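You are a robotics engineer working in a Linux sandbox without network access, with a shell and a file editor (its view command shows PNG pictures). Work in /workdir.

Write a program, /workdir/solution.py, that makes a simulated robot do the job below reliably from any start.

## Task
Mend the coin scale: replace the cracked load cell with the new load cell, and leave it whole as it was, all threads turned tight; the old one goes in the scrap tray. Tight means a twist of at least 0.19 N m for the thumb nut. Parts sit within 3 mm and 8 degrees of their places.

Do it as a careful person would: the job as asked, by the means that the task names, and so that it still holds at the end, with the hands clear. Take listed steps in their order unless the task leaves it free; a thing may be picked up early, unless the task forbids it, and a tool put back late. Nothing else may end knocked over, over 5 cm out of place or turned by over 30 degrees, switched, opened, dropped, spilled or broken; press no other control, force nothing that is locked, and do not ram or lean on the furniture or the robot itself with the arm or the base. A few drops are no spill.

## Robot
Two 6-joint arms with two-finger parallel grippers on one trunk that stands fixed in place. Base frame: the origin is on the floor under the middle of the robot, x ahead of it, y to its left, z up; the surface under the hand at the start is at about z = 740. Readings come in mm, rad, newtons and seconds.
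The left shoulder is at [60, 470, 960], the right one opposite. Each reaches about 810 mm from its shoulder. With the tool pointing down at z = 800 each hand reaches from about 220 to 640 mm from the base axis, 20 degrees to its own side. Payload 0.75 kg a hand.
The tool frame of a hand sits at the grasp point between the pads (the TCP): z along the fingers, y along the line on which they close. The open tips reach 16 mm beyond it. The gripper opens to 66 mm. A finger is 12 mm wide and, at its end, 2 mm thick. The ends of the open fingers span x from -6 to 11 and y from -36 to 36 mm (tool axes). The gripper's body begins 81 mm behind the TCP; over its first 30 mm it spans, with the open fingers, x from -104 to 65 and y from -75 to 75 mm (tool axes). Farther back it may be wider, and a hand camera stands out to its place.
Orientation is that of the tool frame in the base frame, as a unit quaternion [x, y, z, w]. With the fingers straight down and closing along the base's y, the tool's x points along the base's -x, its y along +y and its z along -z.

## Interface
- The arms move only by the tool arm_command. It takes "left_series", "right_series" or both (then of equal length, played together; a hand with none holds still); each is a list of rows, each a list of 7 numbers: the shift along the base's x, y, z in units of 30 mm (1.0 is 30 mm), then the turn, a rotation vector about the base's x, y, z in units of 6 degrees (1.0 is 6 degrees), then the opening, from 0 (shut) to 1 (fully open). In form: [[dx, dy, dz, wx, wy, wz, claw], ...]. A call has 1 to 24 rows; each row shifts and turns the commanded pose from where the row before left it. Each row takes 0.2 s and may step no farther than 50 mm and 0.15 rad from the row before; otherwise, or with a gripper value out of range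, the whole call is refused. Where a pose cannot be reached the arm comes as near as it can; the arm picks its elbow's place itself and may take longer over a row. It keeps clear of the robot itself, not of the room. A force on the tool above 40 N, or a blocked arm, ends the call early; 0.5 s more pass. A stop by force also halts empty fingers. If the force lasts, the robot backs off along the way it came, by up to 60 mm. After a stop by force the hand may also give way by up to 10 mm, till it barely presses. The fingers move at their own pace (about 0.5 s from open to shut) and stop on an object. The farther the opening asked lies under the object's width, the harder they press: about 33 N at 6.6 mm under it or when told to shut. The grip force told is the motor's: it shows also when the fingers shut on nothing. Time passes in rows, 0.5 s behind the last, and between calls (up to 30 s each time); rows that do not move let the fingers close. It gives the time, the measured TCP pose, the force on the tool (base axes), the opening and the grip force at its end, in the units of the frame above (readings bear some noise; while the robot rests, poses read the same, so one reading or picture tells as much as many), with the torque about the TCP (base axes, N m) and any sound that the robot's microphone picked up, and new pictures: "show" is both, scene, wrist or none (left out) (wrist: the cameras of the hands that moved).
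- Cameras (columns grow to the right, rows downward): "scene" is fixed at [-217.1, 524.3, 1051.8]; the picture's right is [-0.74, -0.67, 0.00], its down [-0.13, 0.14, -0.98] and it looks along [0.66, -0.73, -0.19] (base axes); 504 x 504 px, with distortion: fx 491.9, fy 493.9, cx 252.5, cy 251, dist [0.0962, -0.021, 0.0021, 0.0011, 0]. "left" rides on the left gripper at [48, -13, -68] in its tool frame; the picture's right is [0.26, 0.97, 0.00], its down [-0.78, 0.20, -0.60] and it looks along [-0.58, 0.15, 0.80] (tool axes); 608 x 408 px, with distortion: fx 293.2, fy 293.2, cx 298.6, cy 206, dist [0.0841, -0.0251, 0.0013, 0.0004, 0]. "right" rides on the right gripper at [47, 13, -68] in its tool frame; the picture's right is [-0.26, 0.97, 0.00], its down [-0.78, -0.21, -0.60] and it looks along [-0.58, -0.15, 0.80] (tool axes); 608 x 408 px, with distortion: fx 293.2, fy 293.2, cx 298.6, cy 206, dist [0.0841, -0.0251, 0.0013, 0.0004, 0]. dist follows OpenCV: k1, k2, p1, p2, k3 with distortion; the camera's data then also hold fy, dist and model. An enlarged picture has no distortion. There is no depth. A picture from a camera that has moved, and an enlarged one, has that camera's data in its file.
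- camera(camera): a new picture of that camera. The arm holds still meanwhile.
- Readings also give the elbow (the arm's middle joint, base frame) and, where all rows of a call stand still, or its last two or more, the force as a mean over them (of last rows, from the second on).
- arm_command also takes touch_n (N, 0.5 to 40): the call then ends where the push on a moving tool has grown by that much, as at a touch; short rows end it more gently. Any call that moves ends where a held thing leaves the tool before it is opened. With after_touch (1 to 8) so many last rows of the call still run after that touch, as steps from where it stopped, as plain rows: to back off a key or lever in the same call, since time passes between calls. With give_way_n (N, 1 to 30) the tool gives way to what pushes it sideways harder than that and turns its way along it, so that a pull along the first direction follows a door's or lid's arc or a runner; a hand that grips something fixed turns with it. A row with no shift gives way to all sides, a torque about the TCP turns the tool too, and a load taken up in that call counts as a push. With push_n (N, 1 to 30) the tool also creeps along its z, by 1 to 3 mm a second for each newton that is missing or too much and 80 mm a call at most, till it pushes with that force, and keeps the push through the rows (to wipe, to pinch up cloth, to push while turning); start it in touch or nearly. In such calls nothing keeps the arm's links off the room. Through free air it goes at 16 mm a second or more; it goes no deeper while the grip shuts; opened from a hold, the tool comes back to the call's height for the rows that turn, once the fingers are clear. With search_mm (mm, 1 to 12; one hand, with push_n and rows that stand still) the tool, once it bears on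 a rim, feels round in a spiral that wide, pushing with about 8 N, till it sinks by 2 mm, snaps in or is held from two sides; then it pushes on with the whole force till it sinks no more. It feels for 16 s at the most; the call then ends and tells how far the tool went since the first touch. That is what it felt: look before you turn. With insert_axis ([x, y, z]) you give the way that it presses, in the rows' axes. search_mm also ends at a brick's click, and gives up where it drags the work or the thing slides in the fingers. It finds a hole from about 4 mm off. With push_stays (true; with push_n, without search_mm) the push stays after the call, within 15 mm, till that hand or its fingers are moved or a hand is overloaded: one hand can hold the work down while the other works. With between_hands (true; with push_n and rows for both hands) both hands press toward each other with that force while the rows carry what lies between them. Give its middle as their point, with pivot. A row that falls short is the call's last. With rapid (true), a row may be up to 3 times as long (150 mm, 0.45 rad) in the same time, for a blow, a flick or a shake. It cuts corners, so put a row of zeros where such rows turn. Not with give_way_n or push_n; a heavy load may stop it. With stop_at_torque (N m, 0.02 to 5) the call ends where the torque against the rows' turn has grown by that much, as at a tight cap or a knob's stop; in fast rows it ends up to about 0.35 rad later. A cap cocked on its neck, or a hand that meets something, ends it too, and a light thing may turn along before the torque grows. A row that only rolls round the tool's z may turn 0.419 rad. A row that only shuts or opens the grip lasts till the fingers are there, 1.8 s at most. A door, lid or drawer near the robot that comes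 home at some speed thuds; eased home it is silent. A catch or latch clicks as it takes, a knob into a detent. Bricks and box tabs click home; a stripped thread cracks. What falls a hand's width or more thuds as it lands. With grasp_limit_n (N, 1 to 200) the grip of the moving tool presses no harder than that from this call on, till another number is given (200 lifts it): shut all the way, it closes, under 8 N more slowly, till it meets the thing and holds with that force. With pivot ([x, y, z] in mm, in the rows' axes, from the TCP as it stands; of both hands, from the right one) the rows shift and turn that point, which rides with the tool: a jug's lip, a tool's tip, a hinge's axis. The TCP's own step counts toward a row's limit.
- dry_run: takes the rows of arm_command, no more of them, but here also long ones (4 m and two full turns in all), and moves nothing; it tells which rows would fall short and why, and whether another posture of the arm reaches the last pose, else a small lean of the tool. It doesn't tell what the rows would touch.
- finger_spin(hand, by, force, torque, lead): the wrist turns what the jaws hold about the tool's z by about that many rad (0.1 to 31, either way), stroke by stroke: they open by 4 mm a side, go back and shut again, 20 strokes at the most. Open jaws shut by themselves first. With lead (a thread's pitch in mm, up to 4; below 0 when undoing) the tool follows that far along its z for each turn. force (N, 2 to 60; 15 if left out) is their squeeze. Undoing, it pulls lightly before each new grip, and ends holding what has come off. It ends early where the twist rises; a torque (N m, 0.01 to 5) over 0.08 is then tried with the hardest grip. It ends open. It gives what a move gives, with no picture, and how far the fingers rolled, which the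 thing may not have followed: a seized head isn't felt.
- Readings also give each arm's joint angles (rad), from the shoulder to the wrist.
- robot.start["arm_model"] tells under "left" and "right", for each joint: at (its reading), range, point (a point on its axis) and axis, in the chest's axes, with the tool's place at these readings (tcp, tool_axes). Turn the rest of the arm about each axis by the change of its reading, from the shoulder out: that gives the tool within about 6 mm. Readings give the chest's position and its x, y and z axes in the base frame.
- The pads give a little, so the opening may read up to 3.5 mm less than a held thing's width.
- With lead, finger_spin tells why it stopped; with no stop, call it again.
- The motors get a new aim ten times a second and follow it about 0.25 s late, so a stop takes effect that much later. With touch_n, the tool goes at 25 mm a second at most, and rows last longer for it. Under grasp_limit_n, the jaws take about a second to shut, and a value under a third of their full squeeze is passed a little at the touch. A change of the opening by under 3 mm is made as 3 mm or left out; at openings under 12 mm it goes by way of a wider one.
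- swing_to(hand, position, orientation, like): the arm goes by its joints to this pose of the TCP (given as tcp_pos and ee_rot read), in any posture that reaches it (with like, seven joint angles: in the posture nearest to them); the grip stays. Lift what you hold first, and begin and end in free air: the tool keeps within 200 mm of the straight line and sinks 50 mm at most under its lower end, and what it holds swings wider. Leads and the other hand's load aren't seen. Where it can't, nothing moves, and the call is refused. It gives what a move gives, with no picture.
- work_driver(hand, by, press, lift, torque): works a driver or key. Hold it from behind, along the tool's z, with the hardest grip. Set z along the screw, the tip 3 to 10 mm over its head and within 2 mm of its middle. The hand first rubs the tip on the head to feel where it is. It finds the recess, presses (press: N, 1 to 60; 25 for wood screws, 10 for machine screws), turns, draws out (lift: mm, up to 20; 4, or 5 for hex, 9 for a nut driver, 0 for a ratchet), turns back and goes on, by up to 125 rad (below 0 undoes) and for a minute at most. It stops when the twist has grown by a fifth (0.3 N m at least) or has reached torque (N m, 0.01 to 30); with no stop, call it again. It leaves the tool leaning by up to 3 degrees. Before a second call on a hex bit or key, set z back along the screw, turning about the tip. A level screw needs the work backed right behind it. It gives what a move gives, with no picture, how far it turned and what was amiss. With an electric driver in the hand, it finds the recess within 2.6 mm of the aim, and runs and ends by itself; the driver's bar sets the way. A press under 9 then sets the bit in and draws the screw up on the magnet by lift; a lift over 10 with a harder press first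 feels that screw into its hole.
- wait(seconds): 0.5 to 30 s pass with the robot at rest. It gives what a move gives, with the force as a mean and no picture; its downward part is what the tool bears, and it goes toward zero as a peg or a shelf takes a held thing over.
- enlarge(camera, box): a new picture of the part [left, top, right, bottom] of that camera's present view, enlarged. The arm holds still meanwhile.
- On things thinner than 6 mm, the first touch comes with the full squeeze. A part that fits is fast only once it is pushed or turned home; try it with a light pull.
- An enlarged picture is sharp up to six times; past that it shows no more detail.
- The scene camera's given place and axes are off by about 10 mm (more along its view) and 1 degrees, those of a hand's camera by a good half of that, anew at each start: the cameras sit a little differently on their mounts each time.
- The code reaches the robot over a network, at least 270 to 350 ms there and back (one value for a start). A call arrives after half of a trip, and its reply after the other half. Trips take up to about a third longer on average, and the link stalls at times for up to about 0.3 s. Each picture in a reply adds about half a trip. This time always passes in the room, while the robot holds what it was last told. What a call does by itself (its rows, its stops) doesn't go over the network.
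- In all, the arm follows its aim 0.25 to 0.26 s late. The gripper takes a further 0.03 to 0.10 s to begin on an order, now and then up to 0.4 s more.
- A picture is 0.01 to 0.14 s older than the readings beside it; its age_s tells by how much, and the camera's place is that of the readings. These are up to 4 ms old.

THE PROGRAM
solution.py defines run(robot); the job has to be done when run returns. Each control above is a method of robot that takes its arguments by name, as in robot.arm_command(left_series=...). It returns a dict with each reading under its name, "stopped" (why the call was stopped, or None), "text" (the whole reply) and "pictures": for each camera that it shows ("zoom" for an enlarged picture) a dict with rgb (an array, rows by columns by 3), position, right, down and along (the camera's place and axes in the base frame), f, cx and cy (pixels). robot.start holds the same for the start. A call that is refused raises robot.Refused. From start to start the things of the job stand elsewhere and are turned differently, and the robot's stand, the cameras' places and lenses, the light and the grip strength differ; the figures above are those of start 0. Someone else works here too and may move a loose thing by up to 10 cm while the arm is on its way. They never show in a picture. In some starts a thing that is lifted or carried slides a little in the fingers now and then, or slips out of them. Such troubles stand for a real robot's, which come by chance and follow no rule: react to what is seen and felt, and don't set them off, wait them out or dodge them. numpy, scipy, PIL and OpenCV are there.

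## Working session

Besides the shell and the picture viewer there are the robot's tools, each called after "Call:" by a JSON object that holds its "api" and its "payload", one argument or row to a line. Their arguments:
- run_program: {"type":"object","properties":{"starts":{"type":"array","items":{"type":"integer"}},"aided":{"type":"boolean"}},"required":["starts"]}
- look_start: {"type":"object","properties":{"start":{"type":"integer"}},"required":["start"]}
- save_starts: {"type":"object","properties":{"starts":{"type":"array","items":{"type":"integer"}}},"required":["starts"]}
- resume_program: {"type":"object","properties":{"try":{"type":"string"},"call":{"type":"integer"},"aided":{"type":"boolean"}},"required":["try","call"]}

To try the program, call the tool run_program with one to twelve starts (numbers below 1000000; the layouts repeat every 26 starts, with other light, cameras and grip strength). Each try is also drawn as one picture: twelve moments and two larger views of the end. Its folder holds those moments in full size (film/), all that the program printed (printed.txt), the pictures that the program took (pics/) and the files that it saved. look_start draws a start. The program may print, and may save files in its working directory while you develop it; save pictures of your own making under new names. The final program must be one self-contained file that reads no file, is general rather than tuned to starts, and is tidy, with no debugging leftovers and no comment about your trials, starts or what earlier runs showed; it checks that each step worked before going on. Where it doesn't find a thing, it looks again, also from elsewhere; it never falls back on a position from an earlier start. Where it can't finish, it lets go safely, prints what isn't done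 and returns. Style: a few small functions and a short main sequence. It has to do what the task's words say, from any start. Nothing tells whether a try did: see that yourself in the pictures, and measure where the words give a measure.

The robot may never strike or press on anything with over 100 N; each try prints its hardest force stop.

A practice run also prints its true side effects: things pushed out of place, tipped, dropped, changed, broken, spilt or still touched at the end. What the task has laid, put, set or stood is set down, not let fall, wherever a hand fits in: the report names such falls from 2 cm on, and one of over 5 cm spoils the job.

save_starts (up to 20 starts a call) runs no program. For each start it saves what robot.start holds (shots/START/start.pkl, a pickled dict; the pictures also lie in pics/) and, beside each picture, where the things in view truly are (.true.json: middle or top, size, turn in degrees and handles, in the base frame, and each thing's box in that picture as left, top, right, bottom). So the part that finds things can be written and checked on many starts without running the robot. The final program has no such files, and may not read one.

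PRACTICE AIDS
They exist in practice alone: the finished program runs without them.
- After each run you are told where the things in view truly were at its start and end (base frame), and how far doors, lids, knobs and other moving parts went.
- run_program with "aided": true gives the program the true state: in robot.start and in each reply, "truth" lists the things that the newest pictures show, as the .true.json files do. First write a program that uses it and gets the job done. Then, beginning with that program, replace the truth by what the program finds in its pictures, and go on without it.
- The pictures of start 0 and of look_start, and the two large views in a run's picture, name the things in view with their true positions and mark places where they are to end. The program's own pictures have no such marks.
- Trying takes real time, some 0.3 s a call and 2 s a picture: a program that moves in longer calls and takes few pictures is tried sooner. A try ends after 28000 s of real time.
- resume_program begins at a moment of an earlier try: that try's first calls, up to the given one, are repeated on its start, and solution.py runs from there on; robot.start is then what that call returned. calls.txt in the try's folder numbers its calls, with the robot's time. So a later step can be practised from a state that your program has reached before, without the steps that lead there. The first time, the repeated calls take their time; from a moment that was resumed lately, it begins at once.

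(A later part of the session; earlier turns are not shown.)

View /workdir/tmp/a.png

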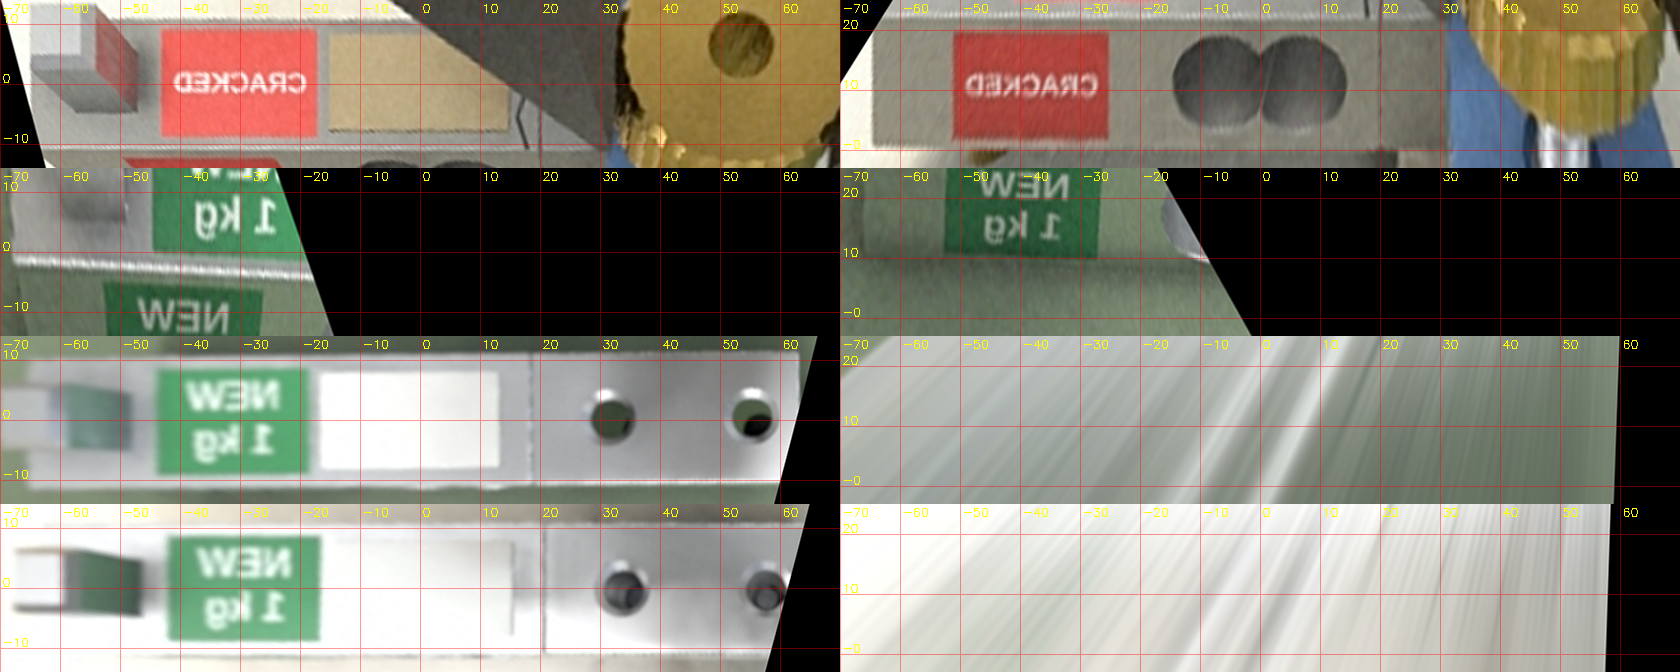

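```bash
cd /workdir && ls src dev tools exp old && wc -l src/*.py && cat src/10_geometry.py src/20_models.py
```

```text
dev:
log.py

exp:
e1.py
e10.py
e2.py
e3.py
e4.py
e5.py
e6.py
e7.py
e8.py
e9.py
kin.py
lib0.py
lib1.py

old:
src0
src_a
src_b
src_c

src:
10_geometry.py
20_models.py
30_photo.py
40_arm.py
50_bench.py
60_skills.py
70_nuts.py
80_main.py

tools:
build.py
dev.py
fake.py
fakes.sh
plancheck.py
pmodel.py
runlib.py
sheet.py
show.py
sub.py
table.py
tile.py
  155 src/10_geometry.py
   43 src/20_models.py
  196 src/30_photo.py
  204 src/40_arm.py
  256 src/50_bench.py
  284 src/60_skills.py
  123 src/70_nuts.py
   36 src/80_main.py
 1297 total
import copy
from functools import lru_cache
from itertools import product

import cv2
import numpy as np
from scipy.spatial import ConvexHull
from scipy.spatial.transform import Rotation

inv, norm, SAME = np.linalg.inv, np.linalg.norm, np.eye(4)


# ---------------------------------------------------------------- poses (4 x 4; mm, degrees)

def pose(shift=(0, 0, 0), turn=(0, 0, 0)):
    T = np.eye(4)
    T[:3, :3], T[:3, 3] = cv2.Rodrigues(np.radians(np.array(turn, float)))[0], shift
    return T


def at(x=0, y=0, z=0, yaw=0):
    return pose((x, y, z), (0, 0, yaw))


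def turn_of(T):
    return Rotation.from_matrix(T[:3, :3]).as_rotvec(degrees=True)


def six(T):
    return np.r_[T[:3, 3], turn_of(T)]


def gap(A, B):
    """The shift and turn, in the outer axes, that take pose A to pose B."""
    return np.r_[B[:3, 3] - A[:3, 3], turn_of(B @ inv(A))]


def nudged(T, step):
    """The pose T after a shift, and a turn about its own origin, both in the outer axes."""
    return pose(T[:3, 3] + step[:3], step[3:]) @ pose(-T[:3, 3]) @ T


def carry(T, points):
    return np.asarray(points, float) @ T[:3, :3].T + T[:3, 3]


def raised(T, height):
    return at(z=height) @ T


def yaw_of(T):
    return np.degrees(np.arctan2(T[1, 0] - T[0, 1], T[0, 0] + T[1, 1]))


def levelled(T):
    return at(*T[:3, 3], yaw_of(T))


def tilt_of(T):
    return np.degrees(np.arccos(np.clip(T[2, 2], -1, 1)))


# ---------------------------------------------------------------- shapes

def ring(x, y, z, half_x, half_y, radius=0, steps=6):
    """The outline of a level rectangle with round corners."""
    points = []
    for k, (sx, sy) in enumerate([(1, 1), (-1, 1), (-1, -1), (1, -1)]):
        for a in (k + np.linspace(0, 1, steps + 1 if radius else 1)) * np.pi / 2:
            points.append((x + sx * (half_x - radius) + radius * np.cos(a),
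                           y + sy * (half_y - radius) + radius * np.sin(a), z))
    return np.array(points)


def circle(x, y, z, radius):
    return ring(x, y, z, radius, radius, radius, 8 if radius > 6 else 4)


def block(x, y, half_x, half_y, bottom, top, radius=0):
    return np.vstack([ring(x, y, z, half_x, half_y, radius) for z in (bottom, top)])


def slab(x, y, half_x, half_y, bottom, top, radius):
    """A block with all its edges rounded."""
    rings = []
    for a in np.radians([0, 30, 60, 90]):
        out, rise = radius * np.cos(a) + 0.05, radius * (1 - np.sin(a))
        rings += [ring(x, y, z, half_x - radius + out, half_y - radius + out, out, 3)
                  for z in (bottom + rise, top - rise)]
    return np.vstack(rings)


def post(x, y, radius, bottom, top):
    return np.vstack([circle(x, y, z, radius) for z in (bottom, top)])


def pin(x, y, radius, bottom, top):
    """A post with a round tip."""
    return np.vstack([post(x, y, radius, bottom, top - radius), circle(x, y, top - 0.4 * radius, 0.8 * radius),
                      circle(x, y, top, 0.3 * radius)])


class Shape:
    """Convex solids and outlines drawn on them, as the edge points that a camera can see."""

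    def __init__(self, solids, outlines=(), spacing=2.0, above=-np.inf):
        self.corners, self.planes, edges = [np.array(s, float) for s in solids], [], []
        for points in self.corners:
            hull = ConvexHull(points)
            self.planes.append(np.unique(hull.equations.round(5), axis=0))
            for i, j in ((i, j) for i, near in enumerate(hull.neighbors) for j in near if i < j):
                n, m = hull.equations[[i, j], :3]
                if n @ m < 0.9995:
                    a, b = points[np.intersect1d(hull.simplices[i], hull.simplices[j])]
                    edges.append((a, b, n, m, n @ m < 0.8))
        for line, n in outlines:
            edges += [(a, b, n, n, True) for a, b in zip(line, np.roll(line, 1, 0)) if norm(a - b) > 1e-6]
        rows = []
        for a, b, n, m, sharp in edges:
            count = int(np.ceil(norm(b - a) / spacing))
            rows += [np.r_[a + (b - a) * (k + 0.5) / count, (b - a) / count, n, m, sharp] for k in range(count)]
        rows = np.array([row for row in rows if row[2] > above])
        self.points, self.steps, self.sharp = rows[:, :3], rows[:, 3:6], rows[:, 12] > 0
        self.normals = rows[:, 6:12].reshape(-1, 2, 3)

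    def hides(self, eye, points, margin=-0.25):
        """Which points lie behind the solids, grown by margin, as seen from eye."""
        hidden = np.zeros(len(points), bool)
        for planes in self.planes:
            start = planes[:, :3] @ eye + planes[:, 3] - margin
            slope = (points - eye) @ planes[:, :3].T
            cut = -start / np.where(np.abs(slope) < 1e-9, 1e-9, slope)
            enter = np.where(slope < 0, cut, 0).max(1).clip(0)
            hidden |= enter < np.where(slope >= 0, cut, 1).min(1).clip(None, 1)
        return hidden

    def holds(self, points, margin):
        """Whether any of the points lies in the solids, grown by margin."""
        return any(((points @ planes[:, :3].T + planes[:, 3]).max(1) < margin).any() for planes in self.planes)

    def seen_from(self, eye):
        facing = np.einsum('ijk,ik->ij', self.normals, eye - self.points) > 0
        index = np.flatnonzero(np.where(self.sharp, facing.any(1), facing[:, 0] != facing[:, 1]))
        return index[~self.hides(eye, self.points[index])]


def joined(placed):
    """One shape out of several (shape, pose)."""
    whole = copy.copy(placed[0][0])
    whole.planes = [planes @ inv(T) for shape, T in placed for planes in shape.planes]
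    whole.points = np.vstack([carry(T, shape.points) for shape, T in placed])
    whole.steps = np.vstack([shape.steps @ T[:3, :3].T for shape, T in placed])
    whole.normals = np.vstack([shape.normals @ T[:3, :3].T for shape, T in placed])
    whole.sharp = np.concatenate([shape.sharp for shape, _ in placed])
    return whole
# ---------------------------------------------------------------- the things, in their own axes
# The scale's axes start on the board under the middle of its base; y runs toward the clamp.

UP, DOWN = np.array([0, 0, 1.0]), pose(turn=(0, 180, 0))
STUD_X, STUD_Y, STUD_TOP = 28, 72, 68
ON_CELL, ON_CARRIER, IN_TRAY = at(0, -52, 22), at(z=11.9), at(z=4)
THREAD, PITCH = 6, 1

BASE = Shape([slab(0, 0, 68, 108.1, 3.3, 15.9, 3.8), slab(0, 71.9, 37.9, 21.9, 14, 28, 1.2),
              slab(-53.2, -33, 12.9, 64.9, 13, 24.6, 1.9), post(0, -25, 5.9, 15.9, 26.4)]
             + [block(s * 72.2, 0, 3.8, 64.5, 0, 4.4) for s in (-1, 1)]
             + [block(0, s * 112.4, 40.7, 3.6, 0, 4.4) for s in (-1, 1)]
             + [post(s * STUD_X, STUD_Y, 2.9, 28, STUD_TOP) for s in (-1, 1)]
             + [pin(0, STUD_Y + s * 12, 3, 28, 38) for s in (-1, 1)],
             [(ring(-53.2, -0.9, 24.9, 7.6, 24.9, 1.5), UP), (ring(0, STUD_Y, 28, 5.9, 5.9), UP)], above=5)
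CELL = Shape([block(0, 0, 10.9, 64.85, 0, 22), block(0, -52, 5, 5, 22, 32.5)],
             [(circle(0, y, 22, 3.6), UP) for y in (33, 57)]
             + [(ring(0, 0, 22, 8, 15), UP), (ring(0, -30, 22, 9, 13), UP)])
LABELS = np.array([(x, y, 22) for x, y in product((-6, 0, 6), range(-41, -17, 3))]
                  + [(x, y, z) for x, y, z in product((-10.9, 10.9), range(-41, -17, 3), (5, 11, 17))])
PLATE = Shape([block(0, 0, 13.85, 38.85, 0.25, 8.7)],
              [(circle(0, y, z, 4), n) for y in (-STUD_X, STUD_X) for z, n in ((8.7, UP), (0.25, -UP))])
NUT = Shape([post(0, 0, 12.9, 4.6, 12.3), post(0, 0, 6.8, 0, 4.6)],
            [(circle(0, 0, 12.3, 3.4), UP), (circle(0, 0, 0, 3.4), -UP)])
CARRIER = Shape([block(0, 0, 15, 29.95, 0, 18.6)], [(ring(0, 0, 0, 5.8, 5.8), -UP)])
SCOOP = Shape([np.vstack([block(0, 0, 28, 51.4, 12.9, 27.2, 10.3), ring(0, 0, 8.9, 26.1, 49.5, 8.4)]),
               block(0, 0, 16.5, 32.4, 0, 8.9)])
TRAY = Shape([block(0, 0, 50, 95, 0, 4)] + [block(s * 48.5, 0, 1.5, 90, 4, 30) for s in (-1, 1)]
             + [block(0, s * 93.5, 45, 1.5, 4, 30) for s in (-1, 1)], spacing=4)

FINGER = np.array([(-1.9, 0.25, 16.9), (8, 0.25, 16.9), (-1.9, 1.8, 16.9), (8, 1.8, 16.9),
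                   (-20.6, 5.25, -36.3), (18.7, 5.25, -36.3), (-20.6, 24.6, -36.3), (18.7, 24.6, -36.3),
                   (-26, 7, -56), (26, 7, -51), (-26, 32, -56), (26, 32, -51)])
PALM = Shape([block(0, 0, 32, 75, -111, -78), block(-65, 0, 40, 35, -140, -81), block(50, 0, 16, 30, -90, -56)],
             spacing=8)
BEHIND = Shape([[(x, y, z) for x, z in ((110, -20), (310, 340), (500, 340), (500, -20)) for y in (-600, 600)]],
               spacing=200)


@lru_cache(maxsize=None)
def fingers(width, corners=len(FINGER)):
    """Both fingers in the tool's axes; the first eight corners are the wedges that the camera sees."""
    return Shape([(FINGER[:corners] + [0, width / 2, 0]) * [1, side, 1] for side in (1, -1)], above=-31)
```

```bash
cd /workdir && cat src/30_photo.py
```

```text
# ---------------------------------------------------------------- finding a known shape in a picture

FAINT, PAD, WIDE = 0.015, 90, (8, 6, 4, 3, 2, 2, 1.4, 1, 1)
# Tests on the logs of green over red, of green over blue, and of the brightness over the board's.
COLOURS = {'board': lambda a, b, c: np.hypot(a - 0.08, b - 0.27) < 0.11,
           'wood': lambda a, b, c: np.hypot(a + 0.27, b - 0.36) < 0.16,
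           'green': lambda a, b, c: (a > 0.25) & (b > 0.08),
           'blue': lambda a, b, c: (a > 0.2) & (b < -0.15) & (c > -0.9),
           'brass': lambda a, b, c: (b > 0.45) & (a < -0.05),
           'red': lambda a, b, c: (a < -0.35) & (b < 0.25),
           'grey': lambda a, b, c: np.hypot(a, b) < 0.2,
           'black': lambda a, b, c: c < -0.35}


class Photo:
    """A picture; poses here are in the camera's axes (right, down, along)."""

    def __init__(self, picture):
        self.rgb = np.asarray(picture['rgb'])
        self.size = np.array(self.rgb.shape[1::-1])
        self.focus = np.array([picture['f'], picture.get('fy', picture['f'])])
        self.middle = np.array([picture['cx'], picture['cy']])
        self.dist = np.array(picture.get('dist', np.zeros(5)), float)
        self.told = np.eye(4)
        self.told[:3] = np.column_stack([picture[k] for k in ('right', 'down', 'along', 'position')])
        self.told[:3, :3] = Rotation.from_matrix(self.told[:3, :3]).as_matrix()
        self.smooth = cv2.GaussianBlur(self.rgb.astype(np.float32), (0, 0), 0.8)
        level = cv2.GaussianBlur(self.smooth, (0, 0), 6) + 30
        gx, gy = (cv2.Sobel(self.smooth, cv2.CV_32F, *d, scale=1 / 8) / level for d in ((1, 0), (0, 1)))
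        self.slopes = np.dstack([(gx * gx).mean(2), (gx * gy).mean(2), (gy * gy).mean(2)])
        red, green, blue = np.moveaxis(np.log(self.smooth + 12), 2, 0)
        self.tint, self.maps = np.dstack([green - red, green - blue, green]), {}
        board = np.hypot(green - red - 0.08, green - blue - 0.27) < 0.16
        self.tint -= np.median(self.tint[board], 0) - [0.08, 0.27, 0] if board.sum() > 5000 else [0, 0, 4.9]

    def colour(self, name):
        return COLOURS[name](*np.moveaxis(self.tint, 2, 0))

    def cover(self, blockers):
        """The pixels that these (shape, pose, margin) cover."""
        mask = np.zeros(self.rgb.shape[:2], np.uint8)
        for points in (carry(T, corners) for shape, T, _ in blockers for corners in shape.corners):
            if points[:, 2].min() > 2:
                cv2.fillConvexPoly(mask, cv2.convexHull(self.project(points).astype(np.int32)), 1)
        return cv2.dilate(mask, np.ones((9, 9), np.uint8)) > 0

    def project(self, points):
        xy = points[:, :2] / points[:, 2:].clip(1)
        r2 = (xy ** 2).sum(1, keepdims=True).clip(None, 2)
        k1, k2, p1, p2 = self.dist[:4]
        xy = xy * (1 + k1 * r2 + k2 * r2 ** 2 + 2 * (xy @ [p2, p1]).clip(-1, 1)[:, None]) + r2 * [p2, p1]
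        return xy * self.focus + self.middle

    def rays(self, pixels):
        K = np.array([[self.focus[0], 0, self.middle[0]], [0, self.focus[1], self.middle[1]], [0, 0, 1]])
        xy = cv2.undistortPoints(np.array(pixels, float).reshape(-1, 1, 2), K, self.dist).reshape(-1, 2)
        return np.c_[xy, np.ones(len(xy))]

    def inside(self, pixels, border=3):
        return ((pixels > border) & (pixels < self.size - 1 - border)).all(-1)

    @staticmethod
    def edginess(slopes, nx, ny):
        """The tone's slope across the direction (nx, ny), less that along it."""
        xx, xy, yy = np.moveaxis(slopes, -1, 0)
        across = (xx * nx * nx + 2 * xy * nx * ny + yy * ny * ny).clip(0)
        return (np.sqrt(across) - 1.5 * np.sqrt((xx + yy - across).clip(0))).clip(0)

    def profile(self, pixels, normals, offsets):
        grid = (pixels[:, None] + normals[:, None] * offsets[:, None]).astype(np.float32)
        slopes = cv2.remap(self.slopes, grid[..., 0], grid[..., 1], cv2.INTER_CUBIC)
        return self.edginess(slopes, normals[:, :1], normals[:, 1:])

    def edge_maps(self, blur):
        """How near each pixel is to an edge, for twelve directions of the edge."""
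        if blur not in self.maps:
            maps = []
            for a in np.arange(12) * np.pi / 12:
                e = self.edginess(self.slopes, np.cos(a), np.sin(a)).astype(np.float32) ** 2
                e = cv2.dilate(e / (e + FAINT ** 2), np.ones((3, 3)))
                maps.append(cv2.GaussianBlur(e, (0, 0), blur) - 0.6 * cv2.GaussianBlur(e, (0, 0), 3 * blur + 2))
            self.maps[blur] = np.pad(np.array(maps), ((0, 0), (PAD, PAD), (PAD, PAD)))
        return self.maps[blur]

    def outline(self, shape, T, blockers=()):
        """The shape's visible edge points, with their pixels, normals and weights."""
        index = shape.seen_from(inv(T)[:3, 3])
        points = carry(T, shape.points[index])
        pixels = self.project(points)
        keep = self.inside(pixels)
        keep[keep] = ~hidden(points[keep], blockers)
        index, pixels = index[keep], pixels[keep]
        along = 10 * (self.project(carry(T, shape.points[index] + 0.1 * shape.steps[index])) - pixels)
        length = norm(along, axis=1) + 1e-9
        return shape.points[index], pixels, along[:, ::-1] * [1, -1] / length[:, None], (length / 4).clip(None, 1.5)


def scan(photo, shape, T, blockers, reach, blur=2):
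    """Slide the shape's outline over the picture; gives the best score and that shift in pixels."""
    _, pixels, normals, weights = photo.outline(shape, T, blockers)
    if len(pixels) < 12:
        return 0, np.zeros(2)
    maps, reach = photo.edge_maps(blur), int(min(reach, PAD - 2)) // 2 * 2
    bins = np.round(np.arctan2(normals[:, 1], normals[:, 0]) * 12 / np.pi).astype(int) % 12
    total = np.zeros((reach + 1, reach + 1), np.float32)
    for (u, v), b, w in zip(np.round(pixels).astype(int) + PAD, bins, weights.astype(np.float32)):
        total += w * maps[b, v - reach:v + reach + 1:2, u - reach:u + reach + 1:2]
    v, u = np.unravel_index(total.argmax(), total.shape)
    return total.max() / (weights.sum() + 10), np.array([u, v]) * 2.0 - reach


def edge_pull(photo, T, outline, width):
    """Normal equations that draw the outline onto the edges within about width pixels of it."""
    points, pixels, normals, weights = outline
    offsets = np.arange(-np.ceil(2.5 * width + 1), np.ceil(2.5 * width + 1) + 0.1, 0.5)
    e = photo.profile(pixels, normals, offsets)
    before, here, after = e[:, :-2], e[:, 1:-1], e[:, 2:]
    where = offsets[1:-1] + 0.25 * (after - before) / (2 * here - before - after).clip(1e-6)
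    likely = ((here > before) & (here >= after)) * here ** 2 / (here ** 2 + FAINT ** 2)
    likely = likely * np.sqrt(here / (here + 4 * FAINT)) * np.exp(-0.5 * (where / width).clip(-9, 9) ** 2)
    total = likely.sum(1)
    miss = (likely * where.clip(-99, 99)).sum(1) / (total + 1e-9)
    w = weights * total / (total + 0.1) / width ** 2
    moves = [T @ pose(d[:3], d[3:]) for d in 0.01 * np.eye(6)]
    J = np.column_stack([((photo.project(carry(M, points)) - pixels) * normals).sum(1) * 100 for M in moves])
    support = (weights * (total / (total + 0.1))).sum()
    return J.T @ (J * w[:, None]), J.T @ (w * miss), support / (weights.sum() + 5)


def settle(views, T, guess, spread, widths=(4, 3, 2, 2, 1.4, 1.4, 1, 1, 0.8, 0.8)):
    """Fit one pose to views (photo, shape, blockers, to the camera's axes), held near guess by spread (own axes).

    Gives the pose, the share of the outline that found an edge, and the pose's covariance."""
    prior = np.diag(1 / np.square(spread, dtype=float))
    outlines = None
    for k, width in enumerate(widths):
        if k % 3 == 0:
            outlines = [photo.outline(shape, V @ T, blockers) for photo, shape, blockers, V in views]
        H, g, shares = prior.copy(), prior @ six(inv(T) @ guess), [0]
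        for (photo, _, _, V), (points, _, normals, weights) in zip(views, outlines):
            if len(points) > 5:
                outline = points, photo.project(carry(V @ T, points)), normals, weights
                h, pull, share = edge_pull(photo, V @ T, outline, width)
                H, g, shares = H + h, g + pull, shares + [share]
        step = np.linalg.solve(H, g)
        T = T @ pose(step[:3], step[3:])
    return T, sum(shares) / len(views), inv(H)


def find(photo, shape, guess, blockers, spread, reach=0):
    """Fit a shape near its guessed pose, also after sliding it by up to reach pixels."""
    starts = [guess]
    if reach > 4:
        depth = carry(guess, shape.points)[:, 2].mean()
        starts.append(pose(np.r_[scan(photo, shape, guess, blockers, reach)[1] * depth / photo.focus, 0]) @ guess)
    return max((settle([(photo, shape, blockers, SAME)], T, guess, spread) for T in starts), key=lambda fit: fit[1])


def blobs(mask, near, count=6):
    """The middles of the mask's patches, large ones in parts, from the pixel near outward."""
    mask = cv2.morphologyEx(mask.astype(np.uint8), cv2.MORPH_OPEN, np.ones((3, 3), np.uint8))
    pixels, middles = np.argwhere(mask)[:, ::-1], []
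    while len(pixels) and len(middles) < count:
        patch = norm(pixels - pixels[norm(pixels - near, axis=1).argmin()], axis=1) < 70
        middles += [pixels[patch].mean(0)] * int(patch.sum() > 30)
        pixels = pixels[~patch]
    return middles


def hidden(points, blockers):
    """Which points, in the camera's axes, lie behind one of the blockers (shape, pose, margin)."""
    behind = points[:, 2] < 20
    for shape, T, margin in blockers:
        behind |= shape.hides(inv(T)[:3, 3], carry(inv(T), points), margin)
    return behind


def hunt(photo, view, shape, anchor, pixels, blockers, spread, rests=(SAME,)):
    """Fits of a shape whose point anchor shows near one of the pixels, in one of its rests and with any yaw.

    The first of the blockers are the fingers; on the others it may lie."""
    camera, tries, heights = inv(view), [], np.arange(64, -1, -4)
    for pixel, rest in product(pixels, rests):
        ray, point, scores = photo.rays([pixel])[0], carry(rest, anchor), []
        slope = camera[2, :3] @ ray
        if slope > -0.3:
            continue
        floor = (heights * hidden(np.outer((heights - camera[2, 3]) / slope, ray), blockers[1:])).max()
        depth = (floor + point[2] - camera[2, 3]) / slope
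        for yaw in range(0, 360, 9):
            T = view @ at(*carry(camera, depth * ray), yaw) @ pose(-point) @ rest
            score, shift = scan(photo, shape, T, blockers[:1], 26, 3)
            scores.append((score, pose(np.r_[shift * depth / photo.focus, 0]) @ T))
        tries += sorted(scores, key=lambda t: -t[0])[:3]
    best = [T for _, T in sorted(tries, key=lambda t: -t[0])[:5 + len(rests)]]
    return sorted((settle([(photo, shape, blockers, SAME)], T, T, spread, WIDE) for T in best), key=lambda fit: -fit[1])
```

```bash
cd /workdir && cat src/40_arm.py
```

```text
# ---------------------------------------------------------------- an arm

JOINTS = [0, 1, 3, 4, 5, 6]
# By how much the soft joints yield to weight and to friction (rad; DROOP and DRAG for each mm of lever).
DROOP, DRAG = np.array([0, 5.3, 2.4, 0, 0, 0]) / 1e5, np.array([0, 2.5, 0.9, 0, 0, 0]) / 1e5
PLAY = np.array([5.2, 0, 3.4, 1.2, 0.3, 4.5]) / 1000
LASTING = np.r_[0.03, 0.015, 0.015, 0.05, 0.05, 0.05, 30, 30, 10, 0.4, 0.4, 5, 1.2, 1.2, 1.2, 0.4, 0.4, 0.4]
PASSING = np.r_[1, 1, 1, 0.25, 0.25, 0.25]
# What a move heeds of a pose, and the joints it uses: a fine one aims the fingertips with shoulder and wrist alone.
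WHOLE = np.diag([1, 1, 1, 3, 3, 3.0]), np.ones(6)
FINE = (np.array([[1, 0, 0, 0, -0.35, 0], [0, 1, 0, 0.35, 0, 0], [0, 0, 1, 0, 0, 0], [0, 0, 0, 0, 0, 1]]),
        np.array([0, 1, 0, 1, 1, 1]))


class Trouble(Exception):
    """A step did not work."""


def skew(v):
    return np.array([[0, -v[2], v[1]], [v[2], 0, -v[0]], [-v[1], v[0], 0]])


class Arm:
    """An arm that learns its errors from pictures; its poses are the tool's, in the scale's axes.

    The errors are the joints' offsets, those of the base and the tool, and a rest that fades with travel."""

    def __init__(self, robot, name):
        self.robot, self.name, self.side = robot, name, 1 if name == 'left' else -1
        model = robot.start['arm_model'][name]
        chest = pose(robot.start['chest position'])
        chest[:3, :3] = Rotation.from_matrix(np.transpose(robot.start['chest axes'])).as_matrix()
        self.zero, self.limits = np.array(model['at'])[JOINTS], np.array(model['range'])[JOINTS]
        self.pivots, axes = carry(chest, model['point'])[JOINTS], np.array(model['axis'])[JOINTS] @ chest[:3, :3].T
        self.axes = axes / norm(axes, axis=1, keepdims=True)
        self.home = chest @ pose(model['tcp'], Rotation.from_matrix(np.transpose(model['tool_axes'])).as_rotvec(True))
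        self.base, self.errors, self.doubt = np.eye(4), np.zeros(24), np.diag(np.r_[LASTING, PASSING] ** 2)
        self.q, self.opening, self.unsure = self.zero, 66, 0.7
        self.sag, self.short, self.lag = np.zeros((3, 6))
        self.read(robot.start)
        self.aim, self.mount = self.aim_for(self.q), None

    def forward(self, q):
        """The tool's pose by the motors, and how it changes with each joint."""
        T, axes, pivots = np.eye(4), [], []
        for axis, pivot, angle in zip(self.axes, self.pivots, np.degrees(q - self.zero)):
            axes.append(T[:3, :3] @ axis)
            pivots.append(carry(T, pivot))
            turn = pose(pivot, axis * angle)
            turn[:3, 3] -= turn[:3, :3] @ pivot
            T = T @ turn
        T = T @ self.home
        return T, np.vstack([np.cross(axes, T[:3, 3] - pivots).T, np.degrees(axes).T])

    def inverse(self, goal, q, mode=WHOLE):
        heed, use = mode
        for _ in range(25):
            T, J = self.forward(q)
            miss, J = heed @ gap(T, goal), heed @ J * use
            if norm(miss) < 0.01:
                break
            step = np.linalg.solve(J.T @ J + 5 * np.eye(6), J.T @ miss)
            q = q + step / max(1, np.abs(step[:5]).max() / 0.4)
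            q[2] = max(q[2], 0.1)
        return np.r_[q[:5], (q[5] + np.pi) % (2 * np.pi) - np.pi]

    def placed(self, q, errors=None):
        offsets, base, tool, rest = (self.errors if errors is None else errors).reshape(4, 6)
        return nudged(pose(base[:3], base[3:]) @ self.base @ self.forward(q + offsets)[0] @ pose(tool[:3], tool[3:]), rest)

    def solve(self, goal, seed=None, mode=WHOLE):
        offsets, base, tool, rest = self.errors.reshape(4, 6)
        goal = inv(pose(base[:3], base[3:]) @ self.base) @ nudged(goal, -rest) @ inv(pose(tool[:3], tool[3:]))
        return self.inverse(goal, (self.q if seed is None else seed) + offsets, mode) - offsets

    def strain(self, goal):
        """How near to the end of its reach the arm is at this pose: 0 is easy, inf is beyond it."""
        wrist = carry(inv(self.base), carry(goal, (0, 0, -200)))
        if norm(wrist - self.pivots[1]) > 640:
            return np.inf
        q = self.solve(goal)
        room = np.minimum(q - self.limits[:, 0], self.limits[:, 1] - q)
        if room[2] < 0.3 or room.min() < 0.12 or norm(gap(self.placed(q), goal)) > 0.5:
            return np.inf
        return max(0, 0.75 - room[2]) ** 2 * 20

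    @property
    def now(self):
        return self.placed(self.q)

    @property
    def view(self):
        """Takes the scale's axes to the camera's."""
        return self.mount @ inv(self.now)

    def read(self, reply):
        told = pose(reply[self.name + '_tcp_pos'], Rotation.from_quat(reply[self.name + '_ee_rot']).as_rotvec(True))
        q = self.inverse(told, np.array(reply[self.name + '_joint angles'])[JOINTS])
        fade = np.r_[np.ones(18), np.full(6, np.exp(-0.02 - norm(q - self.q) / 0.4))]
        self.errors = self.errors * fade
        self.doubt = self.doubt * np.outer(fade, fade) + np.diag(
            np.r_[LASTING * 0.003, PASSING] ** 2 * (1 - fade[-1] ** 2))
        self.q, self.reply, self.width = q, reply, reply[self.name + '_gripper_width']
        self.force, self.moment = (np.array(reply[self.name + k]) for k in ('_contact_force', '_moment'))

    def sensitivity(self):
        steps = np.diag(np.r_[LASTING, PASSING] / 100)
        return np.column_stack([gap(self.now, self.placed(self.q, self.errors + s)) / s.sum() for s in steps])

    def learn(self, seen, noise):
        """Take in a sighting of the tool's pose, with its covariance; one that is far off is refused."""
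        H, miss = self.sensitivity(), gap(self.now, seen)
        spread = inv(H @ self.doubt @ H.T + noise)
        if miss @ spread @ miss > 50:
            self.doubt[18:, 18:] += np.diag(4 * PASSING ** 2)
            return False
        gain = self.doubt @ H.T @ spread
        self.errors, self.doubt = self.errors + gain @ miss, self.doubt - gain @ H @ self.doubt
        self.doubt = (self.doubt + self.doubt.T) / 2
        return True

    def photo(self):
        return Photo(self.robot.camera(camera=self.name)['pictures'][self.name])

    def aim_for(self, q):
        """What to ask of the soft joints so that they come to rest at q."""
        lever = self.forward(q)[1][2]
        return q + DROOP * lever + self.lag * (PLAY + DRAG * np.abs(lever)) + self.sag + self.short

    def rows_to(self, q):
        aim = self.aim_for(q)
        step = gap(self.forward(self.aim)[0], self.forward(aim)[0])
        count = int(max(norm(step[:3]) / 48, norm(step[3:]) / 25)) + 1
        self.aim = aim
        return [[*(step[:3] / 30 / count), *(step[3:] / 6 / count), self.opening / 66]] * count

    def follow(self, path, free=True, opening=None, **options):
        """Open or shut the fingers, then run through these joint angles; gives the reason for a stop.

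        Each joint is led by its friction; one that is to stand still is eased to where friction holds it best."""
        path, rows = np.array([self.q, *path]), []
        moves = (np.ptp(path, axis=0) > 0.001) & (opening is None)
        self.lag, self.short = self.lag * moves, self.short * moves
        if opening is not None:
            rows += self.rows_to(self.q)
            self.opening = min(opening, 66)
            rows += self.rows_to(self.q)
        aims = [self.aim]
        for step, q in zip(np.diff(path, axis=0), path[1:]):
            self.lag, self.short = np.clip(self.lag + step / 0.002, -1, 1), self.short * np.exp(-np.abs(step) / 0.012)
            rows += self.rows_to(q)
            aims.append(self.aim)
        for part in np.array_split(np.array(rows), (len(rows) + 23) // 24):
            rapid = {'rapid': True} if norm(part[:, 3:6], axis=1).max() > 1.4 else {}
            reply = self.robot.arm_command(**{self.name + '_series': part.tolist()}, **rapid, **options)
            self.read(reply)
            if reply['stopped']:
                way, aims = (np.linspace([p[0], *p[:-1]], p, 20).reshape(-1, 6) for p in (path, aims))
                self.aim, self.unsure = aims[norm(way - self.q, axis=1).argmin()], 0.7
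                return reply['stopped']
        if free:
            self.adapt((self.short + path[-1] - self.q) * (np.abs(self.lag) > 0.5))
        return None

    def adapt(self, missed):
        """Share out what the joints missed by: to the aim, which a stop leaves unsure, to the sag, to this move."""
        self.aim, missed = self.aim - self.unsure * missed, (1 - self.unsure) * missed
        self.sag, self.short = np.clip(self.sag + 0.2 * missed, -0.04, 0.04), np.clip(0.8 * missed, -0.012, 0.012)
        self.unsure *= 0.6

    def line(self, start, goal, pace=30):
        """Joint angles along a straight line, with a soft start and end."""
        first = self.solve(start)
        last = self.solve(goal, first)
        turns = np.abs(last - first) @ [1, 0, 0, 1, 1, 0.4]
        count, path = int(1.4 * max(norm(gap(start, goal)[:3]) / pace, turns / 0.12)) + 1, []
        for t in (1 - np.cos(np.arange(1, count + 1) / count * np.pi)) / 2:
            q = first + t * (last - first)
            T = self.placed(q)
            T[:3, 3] = start[:3, 3] + t * (goal[:3, 3] - start[:3, 3])
            path.append(self.solve(T, q))
        return path

    def move(self, *goals, pace=30, **options):
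        path = [q for a, b in zip((self.now,) + goals, goals) for q in self.line(a, b, pace)]
        return self.follow(path, **options)

    def press(self, goals):
        """Make a fine step to each of these poses, which the held thing may be kept from."""
        return self.follow([self.solve(goal, mode=FINE) for goal in goals], free=False)

    def trim(self, goal, within=1.0, height=2.0):
        """Creep up on a pose in free air, sideways to within that much; tells whether it was there already."""
        for count in range(3):
            miss = FINE[0] @ gap(self.now, goal)
            fits = abs(miss[2]) < height
            if fits and norm(miss * [1, 1, 0, 0.8]) < within:
                return count == 0
            leaning = norm(gap(self.now, goal)[3:5]) > 1.5
            self.follow([self.solve(raised(goal, -miss[2] * fits), mode=WHOLE if leaning else FINE)])
        return False

    def open(self, width):
        self.follow([], free=False, opening=width)
```

```bash
cd /workdir && cat src/50_bench.py
```

```text
# ---------------------------------------------------------------- what lies on the bench

# How far a fit may stray from what is expected (mm, degrees): in the tool's axes for a held thing, else level.
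HELD, SLID = (2.5, 0.4, 2.5, 0.6, 2, 0.6), (10, 0.5, 10, 1, 15, 1)
ON_STUD, SEATED = (0.4, 0.4, 4, 0.5, 0.5, 0.1), (0.8, 0.8, 1.5, 0.7, 0.5, 1.2)
# The turns after which a thing rests on the board.
UPRIGHT, TOPPLED, ON_END = [(0, 0, 0)], [(0, 180, 0), (0, 90, 0), (0, -90, 0)], [(90, 0, 0), (-90, 0, 0)]
HALF_TURN, ALL_ROUND = [(0, 0, 0), (0, 0, 180)], [(0, 0, a) for a in range(0, 360, 30)]


class Thing:
    """A loose thing, long along its y; its pose is in the scale's axes, or in the tool's while an arm holds it.

    Its mark has its colour, and it looks the same after the turns in twins. It is gripped at one of its
    holds (cost, yaw, y) with the fingertips at the height low, and slides by depth onto its seat."""

    def __init__(self, name, shape, size, colour, mark, twins, holds=(), low=0, depth=0, seat=None):
        self.name, self.shape, self.size, self.colour, self.mark = name, shape, np.array(size), colour, mark
        self.holds, self.low, self.depth, self.width, self.holder = holds, low, depth, size[0], None
        self.seat, self.pose, self.seated, self.lost = seat, SAME if seat is None else seat, seat is not None, seat is None
        self.middle = at(z=size[2] / 2)
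        self.twins = [self.middle @ pose(turn=turn) @ inv(self.middle) for turn in twins]

    def resting(self, turns):
        """Its poses on the board after these turns."""
        return [at(z=np.abs(T[2, :3]) @ self.size / 2) @ T @ inv(self.middle) for T in (pose(turn=t) for t in turns)]

    def face(self, direction):
        """The normal of its face that is nearest to a direction, both in its own axes."""
        normal = direction * (np.abs(direction) == np.abs(direction).max())
        normal = direction * [1, 1, 0] if self.shape is NUT and not normal[2] else normal
        return normal / norm(normal)

    def slant(self, axis):
        """The turn, in the outer axes, that would set one of its faces square to that axis."""
        turn = np.cross(self.pose[:3, :3] @ self.face(self.pose[axis, :3]), SAME[axis, :3])
        return np.degrees(turn) / np.sinc(norm(turn) / np.pi)

    def squared(self):
        """Its pose in the hand, put right so that it lies flat against both pads."""
        T = self.pose @ self.middle
        return nudged(T, np.r_[0, -T[1, 3], 0, self.slant(1)]) @ inv(self.middle)

    def looks_right(self, photo, T, blockers):
        """Whether its mark has its colour in the picture, as far as it shows and has no glare."""
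        facing = ~self.shape.hides(inv(T)[:3, 3], self.mark)
        points = carry(T, self.mark[facing] if facing.sum() > 4 else self.mark)
        pixels = photo.project(points)
        u, v = pixels[photo.inside(pixels) & ~hidden(points, blockers)].round().astype(int).T
        return len(u) < 4 or (photo.colour(self.colour)[v, u] | (photo.rgb[v, u, 1] > 235)).mean() > 0.35


def upright(x, y, z, yaw=0, lean=0):
    """A tool pose whose camera looks along yaw, with the fingers leaning that way."""
    return at(x, y, z, yaw) @ pose(turn=(0, -lean, 0)) @ DOWN


class Bench:
    CELLS = np.stack(np.meshgrid(np.arange(-188, 100, 4.0), np.arange(-368, 370, 4.0), [0], indexing='ij'), -1)[:, :, 0]

    def __init__(self, robot):
        self.arms = [Arm(robot, 'left'), Arm(robot, 'right')]
        self.free = np.zeros(self.CELLS.shape[:2], bool)
        cell = LABELS, UPRIGHT, [(0, -90, 22), (0.4, 90, 22), (0.7, -90, 8), (1.1, 90, 8)], 5, 10, at(0, 27, 28)
        self.old = Thing('cracked load cell', CELL, (22, 130, 22), 'red', *cell)
        self.new = Thing('new load cell', CELL, (22, 130, 22), 'green', *cell[:-1])
        self.plate = Thing('clamp plate', PLATE, (28, 78, 9), 'blue', ring(0, 0, 9, 10, 12, 8),
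                           HALF_TURN + [(180, 0, 0), (0, 180, 0)], [(0, 90, 0), (0, -90, 0)], 2.5, 18, at(0, STUD_Y, 50, 90))
        self.nuts = [Thing('thumb nut', NUT, (26, 26, 12.3), 'brass', circle(0, 0, 12.4, 9), ALL_ROUND,
                           [(0, a, 0) for _, _, a in ALL_ROUND], 3.5, 3, at(x, STUD_Y, 58.8)) for x in (-STUD_X, STUD_X)]
        self.carrier = Thing('scoop carrier', CARRIER, (30, 60, 18.6), 'black', ring(0, 0, 19, 10, 24, 9), HALF_TURN,
                             [(0, 90, 0), (0, -90, 0)], 5, 11, self.old.seat @ ON_CELL)
        self.scoop = Thing('coin scoop', SCOOP, (56, 103, 27.2), 'grey', ring(0, 0, 24, 14, 30, 12), HALF_TURN,
                           [(0, 90, -20), (0, -90, 20)], 13, 8, self.carrier.seat @ ON_CARRIER)
        self.tray = Thing('scrap tray', TRAY, (100, 190, 30), 'red', ring(0, 0, 28, 36, 80, 30), HALF_TURN)
        self.things = [self.old, self.new, self.plate, *self.nuts, self.carrier, self.scoop, self.tray]

    def lying(self, but=()):
        return [t for t in self.things if not t.lost and not t.holder and t not in but]

    def load(self, arm):
        return [t for t in self.things if t.holder is arm]

    def blockers(self, arm, but=(), base=True):
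        """What may hide things from this arm's camera, the fingers first."""
        view = arm.view
        return ([(fingers(round(arm.width)), arm.mount, 1.0)] + [(BASE, view, -1)] * base
                + [(t.shape, arm.mount @ t.pose, 1.5) for t in self.load(arm) if t not in but]
                + [(t.shape, view @ t.pose, 0.3) for t in self.lying(but)])

    def scale(self):
        return joined([(BASE, SAME)] + [(t.shape, t.pose) for t in self.things if t.seated])

    def sight_scale(self, arm, photo, start=None):
        """Correct the arm's errors by the scale as the picture shows it."""
        lever, H = np.eye(6), arm.sensitivity()
        lever[:3, 3:] = -np.radians(skew(arm.now[:3, 3]))
        doubt = np.sqrt(np.diag(inv(lever) @ H @ arm.doubt @ H.T @ inv(lever).T))
        T, share, cover = find(photo, self.scale(), arm.view if start is None else start,
                               self.blockers(arm, [t for t in self.things if t.seated], False),
                               3 * doubt + [2, 2, 2, 0.5, 0.5, 0.5], 8 + 6 * norm(doubt[:3]))
        noise = 9 * lever @ cover @ lever.T + np.diag(np.square([0.1, 0.1, 0.1, 0.05, 0.05, 0.05]))
        return share > 0.5 and arm.learn(inv(T) @ arm.mount, noise)

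    def jolt(self, by):
        """Allow for the board having been pushed by about that much."""
        for arm in self.arms:
            arm.doubt[[6, 7, 11], [6, 7, 11]] += np.square([by, by, by / 4])

    def chart(self, arm, photo):
        """Note which of the board's cells the picture shows bare."""
        points = carry(arm.view, self.CELLS.reshape(-1, 3))
        pixels = photo.project(points)
        index = np.flatnonzero(photo.inside(pixels) & (points[:, 2] > 0.4 * norm(points, axis=1)) & (points[:, 2] < 400))
        u, v = pixels[index].round().astype(int).T
        shown = ~photo.cover(self.blockers(arm))[v, u]
        self.free.flat[index[shown]] = photo.colour('board')[v, u][shown]

    def look(self, arm):
        photo = arm.photo()
        self.sight_scale(arm, photo)
        self.chart(arm, photo)
        return photo

    def spot(self, arm, photo, thing, guess, spread, reach=0):
        """Fit a thing near its guessed pose; tells whether it is there."""
        view, frame = (arm.mount, SAME) if thing.holder else (arm.view, levelled(guess @ thing.middle))
        own, blockers = inv(frame) @ guess, self.blockers(arm, [thing])
        T, share, _ = find(photo, joined([(thing.shape, own)]), view @ frame, blockers, spread, reach)
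        if share < 0.5 or not thing.looks_right(photo, T @ own, blockers):
            return False
        thing.pose = inv(view) @ T @ own
        return True

    def spot_lying(self, arm, photo, thing):
        """Fit a thing where it was last known to lie, level unless it leans; one that is not there is lost."""
        frame = levelled(thing.pose @ thing.middle)
        slant = thing.slant(2) @ frame[:3, :3]
        leans = np.abs(slant) > 2.5
        guess = frame @ pose(turn=slant * ~leans) @ inv(frame) @ thing.pose
        if not self.spot(arm, photo, thing, guess, np.r_[8, 8, 2, 0.6 + 2.4 * leans[:2], 8], 30):
            self.lose(thing)

    @staticmethod
    def lose(thing):
        thing.pose = thing.holder.now @ thing.pose if thing.holder else thing.pose
        thing.holder, thing.seated, thing.lost = None, False, True
        raise Trouble(f'the {thing.name} is not where it was')

    def sight(self, arm):
        """A new picture, with what it takes to search it later."""
        return self.look(arm), self.blockers(arm), arm.view


def evidence(thing, P, sight):
    """How much a picture speaks for a thing being at the pose P: edges found count for it, missing ones against."""
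    photo, blockers, view = sight
    T, share, _ = settle([(photo, thing.shape, blockers, SAME)], view @ P, view @ P, [0.7] * 6, (3, 2, 1.4, 1, 1))
    length = photo.outline(thing.shape, T, blockers)[3].sum() / photo.outline(thing.shape, T)[3].sum().clip(1)
    return (min(share, 1 if thing.looks_right(photo, T, blockers) else 0.3) - 0.45) * length, share


def discover(thing, sights, rests):
    """Search the pictures for a lost thing, and take the pose that agrees best with all of them."""
    views, poses = [(photo, thing.shape, blockers, view) for photo, blockers, view in sights], []
    for photo, blockers, view in sights:
        others = [b for b in blockers if b[0] is not BASE and (b[0] is not TRAY or thing.colour == 'red')]
        pixels = blobs(photo.colour(thing.colour) & ~photo.cover(others), photo.project(carry(view @ thing.pose, [(0, 0, 0)])))
        spread = (20, 20, 5, 3, 1, 15) if len(rests) == 1 else [12] * 6
        fits = hunt(photo, view, thing.shape, thing.mark.mean(0), pixels, blockers, spread, rests)
        poses += [inv(view) @ T for T, share, _ in fits if share > 0.5 and thing.looks_right(photo, T, blockers)][:8]
    poses = [settle(views, P, P, spread, WIDE[1:-2])[0] for P in poses]
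    merits = [sum(evidence(thing, P, sight)[0] for sight in sights) for P in poses]
    if max(merits, default=0) > 0.2:
        P = poses[np.argmax(merits)]
        if thing.shape is NUT:
            P = P @ at(yaw=np.degrees(np.arctan2(-P[2, 0], P[2, 1])))
        thing.pose = min((P @ twin for twin in thing.twins), key=lambda T: tilt_of(T) + norm(gap(thing.pose, T)[3:]) / 4)
        thing.lost = False


# ---------------------------------------------------------------- getting to know the bench

def rest(arm):
    """Take the hand up and out of the other one's way."""
    goal = arm.base @ upright(270, 450 * arm.side, 970, -30 * arm.side)
    if norm(gap(arm.now, goal)[:3]) > 60:
        arm.move(raised(arm.now, max(0, 130 - arm.now[2, 3])), goal, pace=40)


def calibrate_camera(arm):
    """Find the camera's true place on the hand from the fingers in its pictures."""
    views = []
    for width in (15, 40, 66):
        arm.open(width)
        photo = arm.photo()
        views.append((photo, fingers(arm.width, 8), (), SAME))
    told, fits = inv(photo.told) @ arm.forward(arm.q)[0], []
    for depth in range(-24, 25, 6):
        T = at(z=depth) @ told
        shift = scan(*views[-1][:2], T, (), 60, 3)[1]
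        T = pose(np.r_[shift * (97 + depth) / photo.focus, 0]) @ T
        fits.append(settle(views, T, told, (6, 6, 6, 0.5, 0.5, 0.5), WIDE))
    T, share, _ = max(fits, key=lambda fit: fit[1])
    if share > 0.5:
        arm.mount = T
    return share > 0.5


def find_scale(bench, arm):
    """Look for the scale by its blue plate, and move the arm's axes to it."""
    photo = arm.photo()
    blockers = [(fingers(66), arm.mount, 1.0)]
    pixels = blobs(photo.colour('blue') & ~photo.cover(blockers), photo.middle, 10)
    for T, share, _ in hunt(photo, arm.view, bench.scale(), np.array([0, STUD_Y, 57]), pixels, blockers,
                            (30, 30, 30, 6, 6, 10))[:1]:
        if share > 0.6:
            found = inv(arm.view) @ T
            arm.base = inv(at(*found[:2, 3], 0, yaw_of(found))) @ arm.base
            return bench.sight_scale(arm, photo, T)
    return False


def get_bearings(bench, arm):
    calibrated = False
    for x, y, yaw in ((370, 120, -40), (390, 20, 0), (370, 200, -10), (400, 40, -70), (300, 100, -20)):
        arm.move(arm.base @ upright(x, y * arm.side, 970, yaw * arm.side, 5))
        calibrated = calibrated or calibrate_camera(arm)
        if calibrated and find_scale(bench, arm):
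            return
    raise Trouble(f'the {arm.name} camera did not find the scale')


def viewpoints(arm):
    """Poses from which this arm's camera sees its side of the board."""
    poses = [upright(x, y * arm.side, z, yaw * arm.side, lean) for x, y, z, yaw, lean in (
        (-120, 20, 190, 0, -10), (-60, 90, 150, -60, 10), (10, 200, 180, -100, -10), (-30, 230, 220, -30, -10),
        (-140, 220, 230, 0, -10))]
    return [T for T in poses if arm.strain(T) < np.inf]


def survey(bench):
    """Let each arm learn its errors, chart the board, and look out for the new cell and the tray."""
    for arm in bench.arms:
        arm.base = at(z=-749)
        rest(arm)
    for arm in bench.arms[::-1]:
        get_bearings(bench, arm)
        sights = []
        for T in viewpoints(arm):
            arm.move(T)
            sights.append(bench.sight(arm))
        rest(arm)
        for thing in (bench.new, bench.tray):
            if thing.lost:
                discover(thing, sights, [SAME])
```

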